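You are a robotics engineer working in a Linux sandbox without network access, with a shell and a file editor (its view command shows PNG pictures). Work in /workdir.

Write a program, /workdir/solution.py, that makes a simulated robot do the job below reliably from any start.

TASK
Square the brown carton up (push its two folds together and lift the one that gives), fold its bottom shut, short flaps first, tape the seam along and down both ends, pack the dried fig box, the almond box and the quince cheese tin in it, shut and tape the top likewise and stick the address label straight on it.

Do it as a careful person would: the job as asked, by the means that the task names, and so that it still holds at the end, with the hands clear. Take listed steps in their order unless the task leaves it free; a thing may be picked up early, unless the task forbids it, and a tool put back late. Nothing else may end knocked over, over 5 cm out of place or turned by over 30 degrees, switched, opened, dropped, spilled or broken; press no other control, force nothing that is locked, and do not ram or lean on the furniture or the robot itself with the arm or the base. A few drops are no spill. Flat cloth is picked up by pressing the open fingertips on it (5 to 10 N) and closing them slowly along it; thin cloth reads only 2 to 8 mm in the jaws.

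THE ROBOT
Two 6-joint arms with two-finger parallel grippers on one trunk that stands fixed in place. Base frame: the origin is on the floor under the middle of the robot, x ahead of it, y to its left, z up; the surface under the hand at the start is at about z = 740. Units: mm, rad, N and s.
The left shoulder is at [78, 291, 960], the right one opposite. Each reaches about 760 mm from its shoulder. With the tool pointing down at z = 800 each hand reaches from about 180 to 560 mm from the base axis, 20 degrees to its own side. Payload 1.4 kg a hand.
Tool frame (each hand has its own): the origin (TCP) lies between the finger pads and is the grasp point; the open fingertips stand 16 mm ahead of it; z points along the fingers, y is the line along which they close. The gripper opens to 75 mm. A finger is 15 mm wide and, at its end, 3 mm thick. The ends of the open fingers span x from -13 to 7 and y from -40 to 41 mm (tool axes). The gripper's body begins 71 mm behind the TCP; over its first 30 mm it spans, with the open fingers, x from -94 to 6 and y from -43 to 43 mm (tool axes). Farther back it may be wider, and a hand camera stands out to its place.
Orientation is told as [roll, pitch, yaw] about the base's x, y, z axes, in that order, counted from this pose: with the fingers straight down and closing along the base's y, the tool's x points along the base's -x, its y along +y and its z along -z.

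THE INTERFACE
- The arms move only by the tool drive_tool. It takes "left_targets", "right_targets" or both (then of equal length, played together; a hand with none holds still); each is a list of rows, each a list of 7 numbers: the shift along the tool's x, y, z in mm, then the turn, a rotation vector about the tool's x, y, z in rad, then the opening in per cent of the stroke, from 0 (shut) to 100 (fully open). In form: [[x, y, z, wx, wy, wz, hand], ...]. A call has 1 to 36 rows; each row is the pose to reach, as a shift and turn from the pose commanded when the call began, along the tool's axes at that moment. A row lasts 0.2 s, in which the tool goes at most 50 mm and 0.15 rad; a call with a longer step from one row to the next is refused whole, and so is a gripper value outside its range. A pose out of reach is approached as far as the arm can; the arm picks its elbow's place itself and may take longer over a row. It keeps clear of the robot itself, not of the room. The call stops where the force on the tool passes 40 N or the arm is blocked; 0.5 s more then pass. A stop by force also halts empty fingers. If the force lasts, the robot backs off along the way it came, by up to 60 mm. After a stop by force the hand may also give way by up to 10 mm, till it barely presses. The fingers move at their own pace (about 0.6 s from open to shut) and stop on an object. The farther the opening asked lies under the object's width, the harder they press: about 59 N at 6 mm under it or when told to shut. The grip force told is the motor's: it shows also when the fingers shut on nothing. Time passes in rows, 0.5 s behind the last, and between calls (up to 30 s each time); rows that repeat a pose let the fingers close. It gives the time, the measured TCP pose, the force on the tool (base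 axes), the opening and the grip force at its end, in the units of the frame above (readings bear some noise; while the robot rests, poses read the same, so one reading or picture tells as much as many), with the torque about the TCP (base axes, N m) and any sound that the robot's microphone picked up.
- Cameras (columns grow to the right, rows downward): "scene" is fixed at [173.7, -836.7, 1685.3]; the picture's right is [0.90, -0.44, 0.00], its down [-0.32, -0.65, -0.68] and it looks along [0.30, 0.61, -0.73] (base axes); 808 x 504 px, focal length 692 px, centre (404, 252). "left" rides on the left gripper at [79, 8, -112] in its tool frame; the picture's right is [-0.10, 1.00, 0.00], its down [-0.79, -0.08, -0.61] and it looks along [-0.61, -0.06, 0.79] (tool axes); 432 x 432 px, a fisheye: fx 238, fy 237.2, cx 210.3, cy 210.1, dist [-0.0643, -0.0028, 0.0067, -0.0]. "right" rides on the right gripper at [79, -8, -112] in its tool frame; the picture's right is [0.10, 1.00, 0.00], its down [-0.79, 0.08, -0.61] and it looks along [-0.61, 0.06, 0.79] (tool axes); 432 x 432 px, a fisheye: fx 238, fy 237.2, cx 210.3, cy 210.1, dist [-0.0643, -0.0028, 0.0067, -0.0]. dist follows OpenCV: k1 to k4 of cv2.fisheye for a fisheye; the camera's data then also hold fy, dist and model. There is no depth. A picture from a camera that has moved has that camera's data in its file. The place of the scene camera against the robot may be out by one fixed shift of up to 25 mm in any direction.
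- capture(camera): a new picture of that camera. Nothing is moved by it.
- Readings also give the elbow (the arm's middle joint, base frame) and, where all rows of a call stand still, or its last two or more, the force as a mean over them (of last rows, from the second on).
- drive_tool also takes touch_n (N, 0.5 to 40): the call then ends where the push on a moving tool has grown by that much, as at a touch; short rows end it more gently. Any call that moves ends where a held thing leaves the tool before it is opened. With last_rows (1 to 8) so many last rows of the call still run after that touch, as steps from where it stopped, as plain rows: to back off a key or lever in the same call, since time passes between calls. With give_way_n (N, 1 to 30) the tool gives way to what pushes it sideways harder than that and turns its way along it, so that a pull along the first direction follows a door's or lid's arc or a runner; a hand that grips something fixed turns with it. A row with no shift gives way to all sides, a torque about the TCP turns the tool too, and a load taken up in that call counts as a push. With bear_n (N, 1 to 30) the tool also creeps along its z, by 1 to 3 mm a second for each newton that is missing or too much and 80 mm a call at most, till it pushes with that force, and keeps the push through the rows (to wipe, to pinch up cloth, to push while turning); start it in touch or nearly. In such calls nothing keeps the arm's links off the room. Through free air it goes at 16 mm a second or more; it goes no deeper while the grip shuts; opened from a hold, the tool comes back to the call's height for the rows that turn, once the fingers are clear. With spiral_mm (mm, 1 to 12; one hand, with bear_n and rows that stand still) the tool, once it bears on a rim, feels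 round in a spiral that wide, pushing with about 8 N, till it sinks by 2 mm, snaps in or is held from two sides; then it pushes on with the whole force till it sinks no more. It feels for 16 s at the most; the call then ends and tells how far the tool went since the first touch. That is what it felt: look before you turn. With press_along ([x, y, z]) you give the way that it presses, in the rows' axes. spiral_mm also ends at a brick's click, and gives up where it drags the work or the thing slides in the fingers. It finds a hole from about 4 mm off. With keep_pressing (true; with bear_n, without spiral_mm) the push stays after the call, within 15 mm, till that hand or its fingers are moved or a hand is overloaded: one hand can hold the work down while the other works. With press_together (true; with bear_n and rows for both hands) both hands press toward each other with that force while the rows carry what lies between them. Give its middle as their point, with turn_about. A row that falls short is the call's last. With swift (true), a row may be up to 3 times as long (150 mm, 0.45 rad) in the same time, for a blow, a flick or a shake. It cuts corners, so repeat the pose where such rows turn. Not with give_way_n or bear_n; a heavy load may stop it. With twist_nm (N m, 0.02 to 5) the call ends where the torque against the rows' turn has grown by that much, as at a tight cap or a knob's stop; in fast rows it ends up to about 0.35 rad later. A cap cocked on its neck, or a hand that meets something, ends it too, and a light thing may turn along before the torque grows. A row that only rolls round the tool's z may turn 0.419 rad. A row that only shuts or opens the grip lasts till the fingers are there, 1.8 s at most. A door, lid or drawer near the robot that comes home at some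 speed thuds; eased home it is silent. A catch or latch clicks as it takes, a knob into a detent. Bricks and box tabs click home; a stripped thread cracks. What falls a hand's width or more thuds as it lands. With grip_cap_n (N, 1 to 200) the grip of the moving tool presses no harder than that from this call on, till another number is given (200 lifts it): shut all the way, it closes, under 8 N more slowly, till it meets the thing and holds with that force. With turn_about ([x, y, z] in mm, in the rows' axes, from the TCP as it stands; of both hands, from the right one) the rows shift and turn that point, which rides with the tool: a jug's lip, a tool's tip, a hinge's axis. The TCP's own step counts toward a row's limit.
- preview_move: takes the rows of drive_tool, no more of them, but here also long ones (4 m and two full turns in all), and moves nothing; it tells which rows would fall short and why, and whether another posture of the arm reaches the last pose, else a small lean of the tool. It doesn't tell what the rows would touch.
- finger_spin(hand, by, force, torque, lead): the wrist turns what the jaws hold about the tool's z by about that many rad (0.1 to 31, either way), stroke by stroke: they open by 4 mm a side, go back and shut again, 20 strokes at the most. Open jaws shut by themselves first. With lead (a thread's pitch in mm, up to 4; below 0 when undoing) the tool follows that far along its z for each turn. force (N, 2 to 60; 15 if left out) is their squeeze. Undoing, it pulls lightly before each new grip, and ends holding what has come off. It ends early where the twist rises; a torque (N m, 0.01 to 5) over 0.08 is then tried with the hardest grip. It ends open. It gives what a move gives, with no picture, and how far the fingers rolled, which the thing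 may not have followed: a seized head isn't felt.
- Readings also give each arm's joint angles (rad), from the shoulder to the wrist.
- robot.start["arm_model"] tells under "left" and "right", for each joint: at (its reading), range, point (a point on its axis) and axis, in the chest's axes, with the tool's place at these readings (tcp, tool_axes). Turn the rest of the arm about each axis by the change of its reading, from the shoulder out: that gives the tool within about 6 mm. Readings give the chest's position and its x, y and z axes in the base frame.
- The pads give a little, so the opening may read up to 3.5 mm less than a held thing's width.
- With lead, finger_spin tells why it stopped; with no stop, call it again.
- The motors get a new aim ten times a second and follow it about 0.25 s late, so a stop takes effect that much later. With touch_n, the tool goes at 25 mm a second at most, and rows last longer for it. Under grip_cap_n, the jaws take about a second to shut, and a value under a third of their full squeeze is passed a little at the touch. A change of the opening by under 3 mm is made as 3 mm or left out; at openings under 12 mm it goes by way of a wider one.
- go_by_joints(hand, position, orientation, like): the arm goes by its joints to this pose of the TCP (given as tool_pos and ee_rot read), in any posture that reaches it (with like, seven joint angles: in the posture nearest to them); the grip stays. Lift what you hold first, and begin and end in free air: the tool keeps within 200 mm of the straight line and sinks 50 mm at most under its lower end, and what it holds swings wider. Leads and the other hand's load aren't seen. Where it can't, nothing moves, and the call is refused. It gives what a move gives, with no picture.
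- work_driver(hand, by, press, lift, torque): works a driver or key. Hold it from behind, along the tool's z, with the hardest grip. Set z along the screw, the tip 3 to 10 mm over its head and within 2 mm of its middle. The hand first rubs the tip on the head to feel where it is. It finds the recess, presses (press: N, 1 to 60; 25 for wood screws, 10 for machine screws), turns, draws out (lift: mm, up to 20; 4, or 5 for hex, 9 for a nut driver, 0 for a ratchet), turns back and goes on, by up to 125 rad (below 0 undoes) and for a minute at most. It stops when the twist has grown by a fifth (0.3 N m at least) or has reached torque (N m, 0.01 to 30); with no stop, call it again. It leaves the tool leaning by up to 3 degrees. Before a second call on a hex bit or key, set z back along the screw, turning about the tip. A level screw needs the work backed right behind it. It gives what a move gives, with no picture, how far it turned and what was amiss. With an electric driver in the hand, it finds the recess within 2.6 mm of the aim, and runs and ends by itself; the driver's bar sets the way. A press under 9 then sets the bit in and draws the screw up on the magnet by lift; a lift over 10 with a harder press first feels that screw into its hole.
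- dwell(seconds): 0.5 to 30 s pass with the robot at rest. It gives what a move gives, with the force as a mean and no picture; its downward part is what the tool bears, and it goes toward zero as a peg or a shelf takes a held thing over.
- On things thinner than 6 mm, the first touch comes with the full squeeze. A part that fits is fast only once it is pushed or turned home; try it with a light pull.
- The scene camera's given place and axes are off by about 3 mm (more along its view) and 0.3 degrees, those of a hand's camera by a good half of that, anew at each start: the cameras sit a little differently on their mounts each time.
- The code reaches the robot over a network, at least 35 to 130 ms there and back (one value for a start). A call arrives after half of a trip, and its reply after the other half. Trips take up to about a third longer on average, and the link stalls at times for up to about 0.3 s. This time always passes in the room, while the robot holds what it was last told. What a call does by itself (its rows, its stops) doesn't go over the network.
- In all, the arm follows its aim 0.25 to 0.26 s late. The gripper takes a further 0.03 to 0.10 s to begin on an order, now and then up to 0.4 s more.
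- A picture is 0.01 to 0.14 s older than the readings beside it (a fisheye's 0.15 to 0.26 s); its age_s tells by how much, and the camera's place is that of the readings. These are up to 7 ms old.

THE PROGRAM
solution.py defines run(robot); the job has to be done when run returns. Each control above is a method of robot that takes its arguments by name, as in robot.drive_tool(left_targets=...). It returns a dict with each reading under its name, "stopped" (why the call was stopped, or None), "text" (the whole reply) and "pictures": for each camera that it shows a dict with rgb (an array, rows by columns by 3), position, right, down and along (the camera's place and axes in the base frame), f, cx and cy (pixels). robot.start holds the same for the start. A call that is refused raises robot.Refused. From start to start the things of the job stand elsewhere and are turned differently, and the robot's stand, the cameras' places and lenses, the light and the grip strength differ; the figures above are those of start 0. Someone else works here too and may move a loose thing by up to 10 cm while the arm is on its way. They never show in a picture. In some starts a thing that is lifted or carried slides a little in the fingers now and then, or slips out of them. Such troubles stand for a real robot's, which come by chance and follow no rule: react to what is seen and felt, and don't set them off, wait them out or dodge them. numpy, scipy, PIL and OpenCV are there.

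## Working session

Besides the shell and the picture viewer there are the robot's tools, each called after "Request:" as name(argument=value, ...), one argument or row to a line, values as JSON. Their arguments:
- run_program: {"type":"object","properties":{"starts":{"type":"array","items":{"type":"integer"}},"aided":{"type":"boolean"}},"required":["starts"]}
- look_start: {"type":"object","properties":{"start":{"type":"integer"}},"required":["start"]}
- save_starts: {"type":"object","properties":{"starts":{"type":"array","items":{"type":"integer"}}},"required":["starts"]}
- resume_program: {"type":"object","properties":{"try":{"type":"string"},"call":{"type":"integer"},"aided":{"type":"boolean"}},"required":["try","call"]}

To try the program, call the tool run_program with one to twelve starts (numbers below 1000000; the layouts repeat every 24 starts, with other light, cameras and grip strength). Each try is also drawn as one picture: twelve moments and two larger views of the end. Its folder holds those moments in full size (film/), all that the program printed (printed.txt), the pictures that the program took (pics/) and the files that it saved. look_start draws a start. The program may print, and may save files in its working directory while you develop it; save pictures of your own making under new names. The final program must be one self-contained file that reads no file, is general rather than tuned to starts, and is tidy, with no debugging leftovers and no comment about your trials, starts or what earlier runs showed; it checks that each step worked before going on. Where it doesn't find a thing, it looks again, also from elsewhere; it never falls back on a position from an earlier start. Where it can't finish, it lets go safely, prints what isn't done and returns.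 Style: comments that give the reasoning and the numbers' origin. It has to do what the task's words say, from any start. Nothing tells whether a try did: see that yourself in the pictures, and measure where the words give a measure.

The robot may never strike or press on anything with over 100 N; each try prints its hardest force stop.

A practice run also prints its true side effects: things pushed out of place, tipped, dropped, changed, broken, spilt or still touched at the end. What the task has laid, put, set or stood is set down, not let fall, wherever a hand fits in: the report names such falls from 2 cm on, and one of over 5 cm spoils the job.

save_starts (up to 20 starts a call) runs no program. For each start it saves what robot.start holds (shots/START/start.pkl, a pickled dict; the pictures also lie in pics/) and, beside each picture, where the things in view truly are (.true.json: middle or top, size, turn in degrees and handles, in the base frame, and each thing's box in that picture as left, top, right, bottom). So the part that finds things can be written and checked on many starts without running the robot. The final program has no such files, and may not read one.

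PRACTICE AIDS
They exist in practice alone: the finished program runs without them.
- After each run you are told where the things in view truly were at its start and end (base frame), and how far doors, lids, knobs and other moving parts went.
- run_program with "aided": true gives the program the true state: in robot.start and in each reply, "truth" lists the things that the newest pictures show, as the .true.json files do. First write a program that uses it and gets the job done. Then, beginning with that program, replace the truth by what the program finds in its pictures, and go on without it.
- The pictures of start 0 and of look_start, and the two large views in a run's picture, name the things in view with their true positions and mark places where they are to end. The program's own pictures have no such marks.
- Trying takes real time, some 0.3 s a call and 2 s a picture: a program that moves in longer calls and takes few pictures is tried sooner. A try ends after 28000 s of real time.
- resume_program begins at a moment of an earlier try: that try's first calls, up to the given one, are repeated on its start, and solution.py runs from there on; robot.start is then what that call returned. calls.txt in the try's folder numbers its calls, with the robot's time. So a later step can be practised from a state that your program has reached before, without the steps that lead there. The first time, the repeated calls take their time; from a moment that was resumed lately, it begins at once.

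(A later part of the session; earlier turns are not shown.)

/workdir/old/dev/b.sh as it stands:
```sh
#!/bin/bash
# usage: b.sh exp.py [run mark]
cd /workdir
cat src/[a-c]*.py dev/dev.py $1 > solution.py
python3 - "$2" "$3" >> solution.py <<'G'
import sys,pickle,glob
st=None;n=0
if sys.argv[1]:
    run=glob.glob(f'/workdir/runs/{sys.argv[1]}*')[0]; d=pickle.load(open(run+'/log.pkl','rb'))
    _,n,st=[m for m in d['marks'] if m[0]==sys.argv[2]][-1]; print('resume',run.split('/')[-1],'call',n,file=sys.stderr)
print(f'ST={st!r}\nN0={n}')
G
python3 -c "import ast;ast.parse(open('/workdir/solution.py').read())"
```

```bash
            if r.get('stopped'): print(f'   STOP #{s.n}',r['stopped'][:110])
            if name=='capture': s.truth=things(r.get('truth'))
            return r
        return call
G=dict(gauge=np.zeros(3),depth=0,rig=None,quiet=False)
def show(g,h,tag=''):
    p,R=g.at(h); a=g.arm[h]; c,Q=a.aim; s=a.spot
    print(f"   {tag:8s} {h[0]} spot {np.round(p+R@s)} err {np.round(p+R@s-c-Q@s,1)} {np.round(rotvec(R@Q.T)/DEG,1)} w {g.opening(h)}")
def keep(g,name,more=None):
    st=pickle.dumps(dict(arm={h:g.arm[h].__dict__ for h in HANDS},c=g.carton and g.carton.__dict__,table=g.table.__dict__,
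        things={k:(b.p,b.yaw) if isinstance(b,Thing) else b.__dict__ for k,b in g.things.items()},more=more,gauge=G['gauge'],extra={k:getattr(g,k) for k in getattr(g,'KEEP',())}))
    LOG['marks'].append((name,g.robot.n,st)); print(f'== mark {name} call {g.robot.n} t={g.reply["time"]:.0f} cpu {_time.process_time():.0f}')
def _box(d): return Box(d['centre'],d['R'],d['half']*2)
def restore(robot,st):
    if not st: G['rig']=Rig(robot); return G['rig']
    g=Rig.__new__(Rig); g.robot,g.reply,g.rng,g.arm=robot,robot.start,np.random.default_rng(0),{h:Arm(h) for h in HANDS}
    for h in HANDS: g.arm[h].__dict__.update(st['arm'][h])
    g.carton=Carton(**st['c']); g.table=_box(st['table']); g.more=st['more']; G['gauge']=st['gauge']; g.__dict__.update(st['extra'])
    g.things={k:_box(v) if isinstance(v,dict) else Thing(k,*v) for k,v in st['things'].items()}; G['rig']=g
    return g
def _fmt(a):
    if isinstance(a,Thing): return f'{a.name}@{np.round(a.p[:2]).astype(int)}{a.yaw/DEG:.0f}'
    if isinstance(a,Carton): return f'carton@{np.round(a.p[:2]).astype(int)}'
    if isinstance(a,(list,tuple)): return '('+' '.join(map(_fmt,a))+')' if len(a)<7 else '..'
    if isinstance(a,np.ndarray): return str(np.round(a).astype(int)) if a.ndim==1 else 'R'
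    if isinstance(a,float): return f'{a/DEG:.0f}d' if abs(a)<3.3 else f'{a:.0f}'
    return str(a) if isinstance(a,(str,int,np.integer)) else '.'
def hooks():
    N=globals()
    def patch(name,make): N[name]=make(N[name])
    def traced(f):
        def w(g,*a,**k):
            print(f"{'  '*G['depth']}{f.__name__} {' '.join(map(_fmt,a))} t={g.robot.t:.0f} #{g.robot.n}"); G['depth']+=1
            try: return f(g,*a,**k)
            finally: G['depth']-=1
        return w
    for n in TRACED:
        if n in N: patch(n,traced)
    def _snap(f):
        def w(g,h,*a):
            p=f(g,h,*a); A=g.arm[h]
            LOG['pics'].append(dict(n=g.robot.n,cam=h,data={k:v for k,v in p.data.items() if k!='rgb'},arm=pickle.loads(pickle.dumps(A.__dict__)),reading=p.reading,free=np.packbits(p.free),
                truth=list(g.robot.truth.values()),prior=g.carton and dict(g.carton.__dict__),at={k:g.at(k) for k in HANDS},things={k:(b.p,b.yaw) for k,b in g.things.items() if isinstance(b,Thing)})); return p
        return w
    def _in(f):
        def w(p,c,*a):
            fit=f(p,c,*a); g=G['rig']; t=true_carton(g.robot.truth,fit.carton if fit else c); kn=true_carton.known if t else None
            txt=f'     [#{g.robot.n} {p.hand[0]}] '+(f'{tell(fit.carton,None,False)} m{fit.matched:.0f} s{fit.share:.2f}' if fit else 'NO FIT')
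            if t and fit:
                k=fit.carton; txt+=f" | err {np.round(k.p-t.p-G['gauge']).astype(int)} {np.round(rotvec(k.R@t.R.T)/DEG,1)} sk{(k.skew-t.skew)/DEG:.0f} "+' '.join(f'{(k.flaps[UP,w]-t.flaps[UP,w])/DEG:.0f}' if (UP,w) in kn else '?' for w in WALLS)
            elif t: txt+=' | true '+tell(t,kn)
            print(txt); return fit
        return w
    def _locate(f):
        def w(P,n,*a):
            r=f(P,n,*a); g=G['rig']; t=truepose(g.robot.truth,n)
            if len(P)==1 or not r: print(f'     [#{g.robot.n}]',_fmt(r) if r else n+' NONE',*(['err',np.round(r.p-t[0]-G['gauge'],1),round(wrap(r.yaw-t[1],np.pi)/DEG*(n!='tin'),1)] if r and t else []))
            return r
        return w
    def _survey(f):
        def w(g):
            f(g); T={}
            for p in LOG['pics']: T.update(things(p['truth']))
            t=true_carton(T,g.carton)
            if t: G['gauge']=(g.carton.p-t.p)*vec(1,1,0)
            print('   gauge',np.round(G['gauge']),'carton',_fmt(g.carton),round(flat_yaw(g.carton)/DEG),'table x>%.0f y %.0f..%.0f'%(g.table.centre[0]-g.table.half[0],g.table.centre[1]-g.table.half[1],g.table.centre[1]+g.table.half[1]),' '.join(map(_fmt,g.things.values())))
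        return w
    def _choose(f):
        def w(g,h,*a,**k):
            r=f(g,h,*a,**k)
            if r[0]<.95 or not G['quiet']: print(f"{'  '*G['depth']} choose {h[0]} {r[0]:.2f} {_fmt(r[1])}")
            return r
        return w
    def _recover(f):
        def w(g):
            import sys; print('  !!RETRY',str(sys.exc_info()[1])[:120]); f(g)
        return w
    if not DRY: patch('snap',_snap); patch('carton_in',_in); patch('locate',_locate); patch('survey',_survey)
    patch('recover',_recover); Rig.choose=_choose(Rig.choose)
TRACED='survey park_gun set_aside take put drag_flat square stand_up shift_open crease overbend fold_long hold_shut lay_tape tumble pack stick_label return_gun search view'.split()
DRY=False
def run(robot):
    np.set_printoptions(suppress=True,precision=2,linewidth=200); cv2.setNumThreads(1)
    spy=Spy(robot); spy.n=N0; hooks()
    with open('log.txt','w') as f, contextlib.redirect_stdout(f):
        try: exp(restore(spy,pickle.loads(ST) if ST else None))
        except Exception:
            import traceback; print(''.join(traceback.format_exc().splitlines(True)[-7:]))
        finally: print(f'END t={spy.t:.0f} calls {spy.n} cpu {_time.process_time():.0f}'); pickle.dump(LOG,open('log.pkl','wb'))
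''')
s=open('/workdir/dev/dev.py').read()
s=s.replace("def tell(c,known=None):","def tell(c,known=None,low=True):").replace("""+f" UP {f(UP)} LOW {f(LOW)}\"""","""+f" UP {f(UP)}"+(f" LOW {f(LOW)}" if low else '')""").replace("""(f" tilt {tilt:.0f} z{np.round(c.R[:,2],2)}" if tilt>1.5 else '')""","""(f" tilt {tilt:.0f}" if tilt>1.5 else '')""")
open('/workdir/dev/dev.py','w').write(s)
E
cat > dev/fake.py <<'E'
# offline stand-in: follows commands exactly; perception = the model's own state. usage: fake.py [layout ...]
import sys,pickle,glob,json,numpy as np,time
src=open('/workdir/solution.py').read(); ns={}; exec(src,ns); globals().update(ns)
class Fake:
    Refused=RuntimeError
    def __init__(s,k,st=None):
        s.start=pickle.load(open(f'/workdir/shots/{k}/start.pkl','rb')); s.r={k:v for k,v in s.start.items()}
        if st:
            for h in HANDS: s.put(h,*st['arm'][h]['sent'])
            s.start=dict(s.r)
    def put(s,h,p,R): s.r[h+'_tool_pos']=list(p); s.r[h+'_ee_rot']=list(Rotation.from_matrix(R@DOWN).as_euler('xyz'))
    def drive_tool(s,**kw):
        for h in HANDS:
            t=kw.get(h+'_targets')
            if t is None: continue
            t=np.array(t); d=np.diff(np.vstack([np.zeros(7),t]),axis=0)
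            if np.linalg.norm(d[:,:3],axis=1).max()>50 or np.linalg.norm(d[:,3:6],axis=1).max()>.15: print('TOO LONG ROW',h,np.linalg.norm(d[:,:3],axis=1).max(),np.linalg.norm(d[:,3:6],axis=1).max())
            e=s.r[h+'_ee_rot']; R=Rz(e[2])@Ry(e[1])@Rx(e[0])@DOWN; s.put(h,s.r[h+'_tool_pos']+R@t[-1,:3],R@rot(t[-1,3:6])); n=len(t); s.r[h+'_grip_width']=t[-1,6]*.75
        s.r['time']+=n*.2+.6; s.r['stopped']=None; return dict(s.r)
    def go_by_joints(s,**k): return dict(s.r)
    def dwell(s,seconds): s.r['time']+=seconds; return dict(s.r)
play=ns['Rig'].play
def checked(g,rows,**kw):
    q={h:g.arm[h].joints(np.array([r[0] for r in rows[h]]),np.array([r[1] for r in rows[h]])) if h in rows else g.arm[h].joints(*g.arm[h].aim) for h in HANDS}
    b={h:g.arm[h].balls(q[h],rows[h][-1][2] if h in rows else None) for h in HANDS}; ap=apart(b['left'],b['right'])
    m={h[0]:round(g.arm[h].reach(np.array([r[0] for r in rows[h]]),np.array([r[1] for r in rows[h]]),np.array([r[3] for r in rows[h]])),2) for h in rows}
    held=[a.holding for a in g.arm.values()]
    ob={h[0]:min((round(clear_of(b[h],[t])),k) for k,t in list(g.things.items()) if k not in held and (k!=G.get('taking'))) for h in rows}
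    st={h[0]:round(clear_of((b[h][0][...,:-13,:],b[h][1][:-13]),[STAND])) for h in rows}
    if ap<24 or min(m.values())<.02 or min(ob.values())[0]<3 or min(st.values())<3: print(f'   !! t={g.reply["time"]:.0f} {sys._getframe(2).f_code.co_name}/{sys._getframe(3).f_code.co_name}:{sys._getframe(3).f_lineno} apart {ap:.0f} reach {m} obst {ob} stand {st}')
    return play(g,rows,**kw)
ns['Rig'].play=checked; ns['DRY']=True; ns['Rig'].check_grip=lambda *a:None
class _F:
    def __init__(s,c): s.carton,s.score=c,c.skew
def _find(g,h,n): G['taking']=n; return g.things[n]
ns.update(snap=lambda *a:None,carton_in=lambda p,c,*a:_F(c),find=_find,show=lambda *a:None)
if 'dry_hooks' in ns: ns['dry_hooks']()
np.set_printoptions(suppress=True,precision=2,linewidth=200); ns['hooks'](); G['quiet']='-q' in sys.argv
args=[a for a in sys.argv[1:] if a[0]!='-']
for k in args or [None]:
    st=ns['ST']
    if k: print('=========',k); st=pickle.load(open('/workdir/dev/surveys.pkl','rb'))[int(k)]
    st=pickle.loads(st); t0=time.process_time(); spy=ns['Spy'](Fake(k or 6,st)); G['depth']=0
    try: ns['exp'](ns['restore'](spy,st))
    except GiveUp as e: print('GIVEUP',e)
    print(f'sim {spy.t:.0f} cpu {time.process_time()-t0:.0f}')
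E
cat > dev/vis.py <<'E'
exec(open('/workdir/dev/env.py').read())
import sys,time
from PIL import Image
cv2.setNumThreads(1)
def load(run):
    f=glob.glob(f'/workdir/runs/{run}*/log.pkl')[0] if 'start' not in run else f'/workdir/runs/{run}/log.pkl'
    d=pickle.load(open(f,'rb'))
    for p in d['pics']: p['dir']=f[:-8]
    return d
def rgb(p):
    if 'rgb' in p: return p['rgb']
    F=sorted(glob.glob(f"{p['dir']}/pics/*_{p['cam']}.png")); return np.array(Image.open([f for f in F if int(f.split('/')[-1].split('_')[0])==p['n']][0]).convert('RGB'))
def picture(p,arms=None):
    h=p['cam']; a=arms[h] if arms else Arm(h)
    if 'rgb' not in p:
        a.__dict__.update(p['arm']); pic=Picture(dict(p['data'],rgb=rgb(p)),a,p['reading'],(np.zeros((1,3)),np.zeros(1))); pic.free=np.unpackbits(p['free']).reshape(432,432)>0; return pic
    B=[]
    for k in HANDS:
        c,r=arm_balls(k,p['q'][k],p['gap'][k]); B.append((c+p['at'][k][0]-fk(k,p['q'][k])[0],r))
    a.shift=p['at'][h][0]-fk(h,p['q'][h])[0]; P,R=p['at'][h]; a.fixing=(p['position']-P)@R,R.T@camera_axes(p)
    return Picture(p,a,p['q'][h],(np.vstack([b[0] for b in B]),np.concatenate([b[1] for b in B])))
def alltruth(d):
    T={}
    for p in ([d['start']] if 'start' in d else [])+d['pics'][:14]: T.update(things(p['truth']))
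    return T
def draw(pic,shapes,colour='brown',k=2,text='',edges=False):
    im=cv2.resize(pic.data['rgb'],None,fx=k,fy=k,interpolation=cv2.INTER_CUBIC)
    f=cv2.resize(pic.free.astype(np.uint8),None,fx=k,fy=k,interpolation=0); im[(f==0),2]=np.clip(im[(f==0),2].astype(int)+50,0,255)
    px=lambda u:(int((u[0]+.5)*k),int((u[1]+.5)*k))
    if edges:
        for u in pic.edges(colour)[0][1:]: im[min(px(u)[1],432*k-1),min(px(u)[0],432*k-1)]=(0,255,255)
    for s in shapes:
        col=colour
        if isinstance(s[0],str): col,s=s
        P,T,S=s; v=visible(pic,col,P,T,S); uv,n,w=pic.trace(P[v],T[v]); m=pic.misses(col,uv,n)[1]
        for u,mm in zip(uv,m): cv2.circle(im,px(u),1,(0,255,0) if mm<1.5 else (255,0,0),-1)
    cv2.putText(im,text,(4,18),0,.6,(255,255,0),2); return im
def sheet(ims,cols):
    rows=[np.hstack(ims[i:i+cols]) for i in range(0,len(ims),cols)]; W=max(r.shape[1] for r in rows)
    Image.fromarray(np.vstack([np.pad(r,((0,0),(0,W-r.shape[1]),(0,0))) for r in rows])).save('/workdir/v/s.png')
E
cat > dev/mksurveys.py <<'E'
exec(open('/workdir/dev/vis.py').read())
out={}
class R: n=0
for s in (0,1,2,3,4,5,6,7,8,9,10,13):
    d=load(f'059_start{s}'); arms={h:Arm(h) for h in HANDS}; pics=[picture(p,arms) for p in d['pics'][:14]]
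    for h in HANDS: arms[h].wood=np.median([p.table_colour() for p in pics if p.hand==h],0)
    g=Rig.__new__(Rig); g.arm=arms; g.carton=calibrate_on_carton(arms,pics); g.table=table_top(pics); g.robot=R; g.reply={'time':0}
    g.things={n:locate([p for p in pics if p.hand==OWNER[n]],n) for n in KINDS}
    for h in HANDS: arms[h].sent=fk(h,SURVEY[-1]); arms[h].aim=arms[h].pose(SURVEY[-1]+arms[h].offset)
    print(s,'table x>%.0f y %.0f..%.0f'%(g.table.centre[0]-g.table.half[0],g.table.centre[1]-g.table.half[1],g.table.centre[1]+g.table.half[1]),' '.join(map(_fmt,g.things.values())))
    with contextlib.redirect_stdout(None): keep(g,'s')
    out[s]=LOG['marks'][-1][2]
pickle.dump(out,open('/workdir/dev/surveys.pkl','wb'))
E
python3 dev/mksurveys.py
```

```text
0 table x>310 y -720..560 fig@[367 176]69 almond@[437 338]-49 tin@[ 386 -337]-0 label@[592 242]-0 gun@[ 549 -402]12 leaflet@[782 -81]0
1 table x>190 y -720..560 fig@[264 253]48 almond@[419 194]87 tin@[ 234 -309]-0 label@[506 270]15 gun@[ 459 -328]26 leaflet@[624 -71]-0
2 table x>270 y -670..610 fig@[378 197]60 almond@[472 250]81 tin@[ 424 -241]-0 label@[551 263]-3 gun@[ 527 -386]12 leaflet@[715  -7]-9
3 table x>270 y -760..510 fig@[396  83]5 almond@[375 218]-50 tin@[ 353 -351]-0 label@[500 231]31 gun@[ 560 -481]26 leaflet@[689 -78]-17
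4 table x>190 y -850..600 fig@[418 220]-64 almond@[351 343]22 tin@[ 277 -310]0 label@[548 260]19 gun@[ 519 -371]-3 leaflet@[674  37]2
5 table x>350 y -710..560 fig@[423 216]-62 almond@[482 340]-1 tin@[ 415 -231]0 label@[648 283]6 gun@[ 692 -362]-9 leaflet@[788   0]-12
6 table x>310 y -760..510 fig@[357 111]-84 almond@[417 291]-80 tin@[ 390 -383]0 label@[595 202]-0 gun@[ 552 -447]11 leaflet@[ 784 -124]0
7 table x>250 y -670..610 fig@[346 255]78 almond@[320 393]-39 tin@[ 336 -250]-0 label@[531 302]-25 gun@[ 595 -355]6 leaflet@[733  52]2
8 table x>300 y -660..620 fig@[461 410]16 almond@[382 234]-82 tin@[ 385 -283]-0 label@[586 305]0 gun@[ 552 -345]12 leaflet@[776 -20]1
9 table x>310 y -710..560 fig@[448 144]-1 almond@[587 145]-34 tin@[ 351 -301]0 label@[587 297]0 gun@[ 630 -357]25 leaflet@[696   3]-12
10 table x>240 y -760..510 fig@[479 161]-32 almond@[379 284]56 tin@[ 350 -392]-0 label@[606 136]-5 gun@[ 607 -442]4 leaflet@[714 -85]-1
13 table x>250 y -720..560 fig@[456 189]-75 almond@[372 359]56 tin@[ 317 -307]0 label@[579 190]-17 gun@[ 489 -450]-14 leaflet@[ 709 -123]-4
```

```bash
cd /workdir && ls && wc -l src/*.py dev/*.py 2>/dev/null; cat dev/b.sh; cat dev/B; cat dev/L
```

```text
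dev
old
pics
runs
shots
solution.py
src
start0
v
   225 src/a_math.py
   399 src/b_rig.py
    83 src/c_model.py
   228 src/d_eye.py
   253 src/e_find.py
   126 src/f_look.py
   297 src/g_start.py
   187 src/h_flaps.py
   138 src/i_tape.py
    69 src/j_turn.py
    46 src/k_pack.py
    69 src/l_label.py
   165 dev/base.py
     1 dev/cal6.py
    59 dev/calfit.py
    21 dev/col.py
     3 dev/common.py
   215 dev/dev.py
     3 dev/dry.py
    18 dev/e1.py
    24 dev/e2.py
    27 dev/e3.py
    20 dev/e4.py
    14 dev/e5.py
    19 dev/e6.py
    11 dev/e7.py
    10 dev/e8.py
     3 dev/env.py
    41 dev/errfit.py
    46 dev/fake.py
    29 dev/lay.py
    18 dev/layouts.py
    13 dev/mksurveys.py
    23 dev/ov.py
    20 dev/ovl.py
    43 dev/pick_survey.py
    90 dev/rig2.py
    27 dev/search_tape.py
    17 dev/sheet.py
    17 dev/t1.py
     7 dev/t2.py
    10 dev/v1.py
    11 dev/v2.py
    31 dev/v3.py
     9 dev/v4.py
    16 dev/v5.py
     6 dev/v6.py
    15 dev/v7.py
     7 dev/v8.py
    40 dev/vis.py
   240 dev/x0.py
     7 dev/x1.py
     5 dev/x2.py
    20 dev/x3.py
    16 dev/x4.py
    14 dev/x5.py
    15 dev/x6.py
     9 dev/x7.py
    26 dev/x8.py
    11 dev/y1.py
    13 dev/y2.py
    22 dev/y3.py
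    11 dev/y4.py
    29 dev/y5.py
    16 dev/y6.py
     3 dev/y7.py
    16 dev/y8.py
     3 dev/y9.py
    14 dev/z1.py
  3759 total
#!/bin/bash
# usage: b.sh exp.py [run mark]
cd /workdir
cat src/[a-w]*.py dev/dev.py $1 > solution.py
python3 - "$2" "$3" >> solution.py <<'G'
import sys,pickle,glob
st=None;n=0
if sys.argv[1]:
    run=glob.glob(f'/workdir/runs/{sys.argv[1]}*')[0]; d=pickle.load(open(run+'/log.pkl','rb'))
    _,n,st=[m for m in d['marks'] if m[0]==sys.argv[2]][-1]; print('resume',run.split('/')[-1],'call',n,file=sys.stderr)
print(f'ST={st!r}\nN0={n}')
G
python3 -c "import ast;ast.parse(open('/workdir/solution.py').read())"
#!/bin/bash
cd /workdir; dev/b.sh $1 $2 $3 && python3 dev/fake.py 2>&1 | cut -c1-200 | tail -${4:-40}
#!/bin/bash
cat $(ls -d /workdir/runs/* | tail -1)/log.txt | cut -c1-${1:-220}
```

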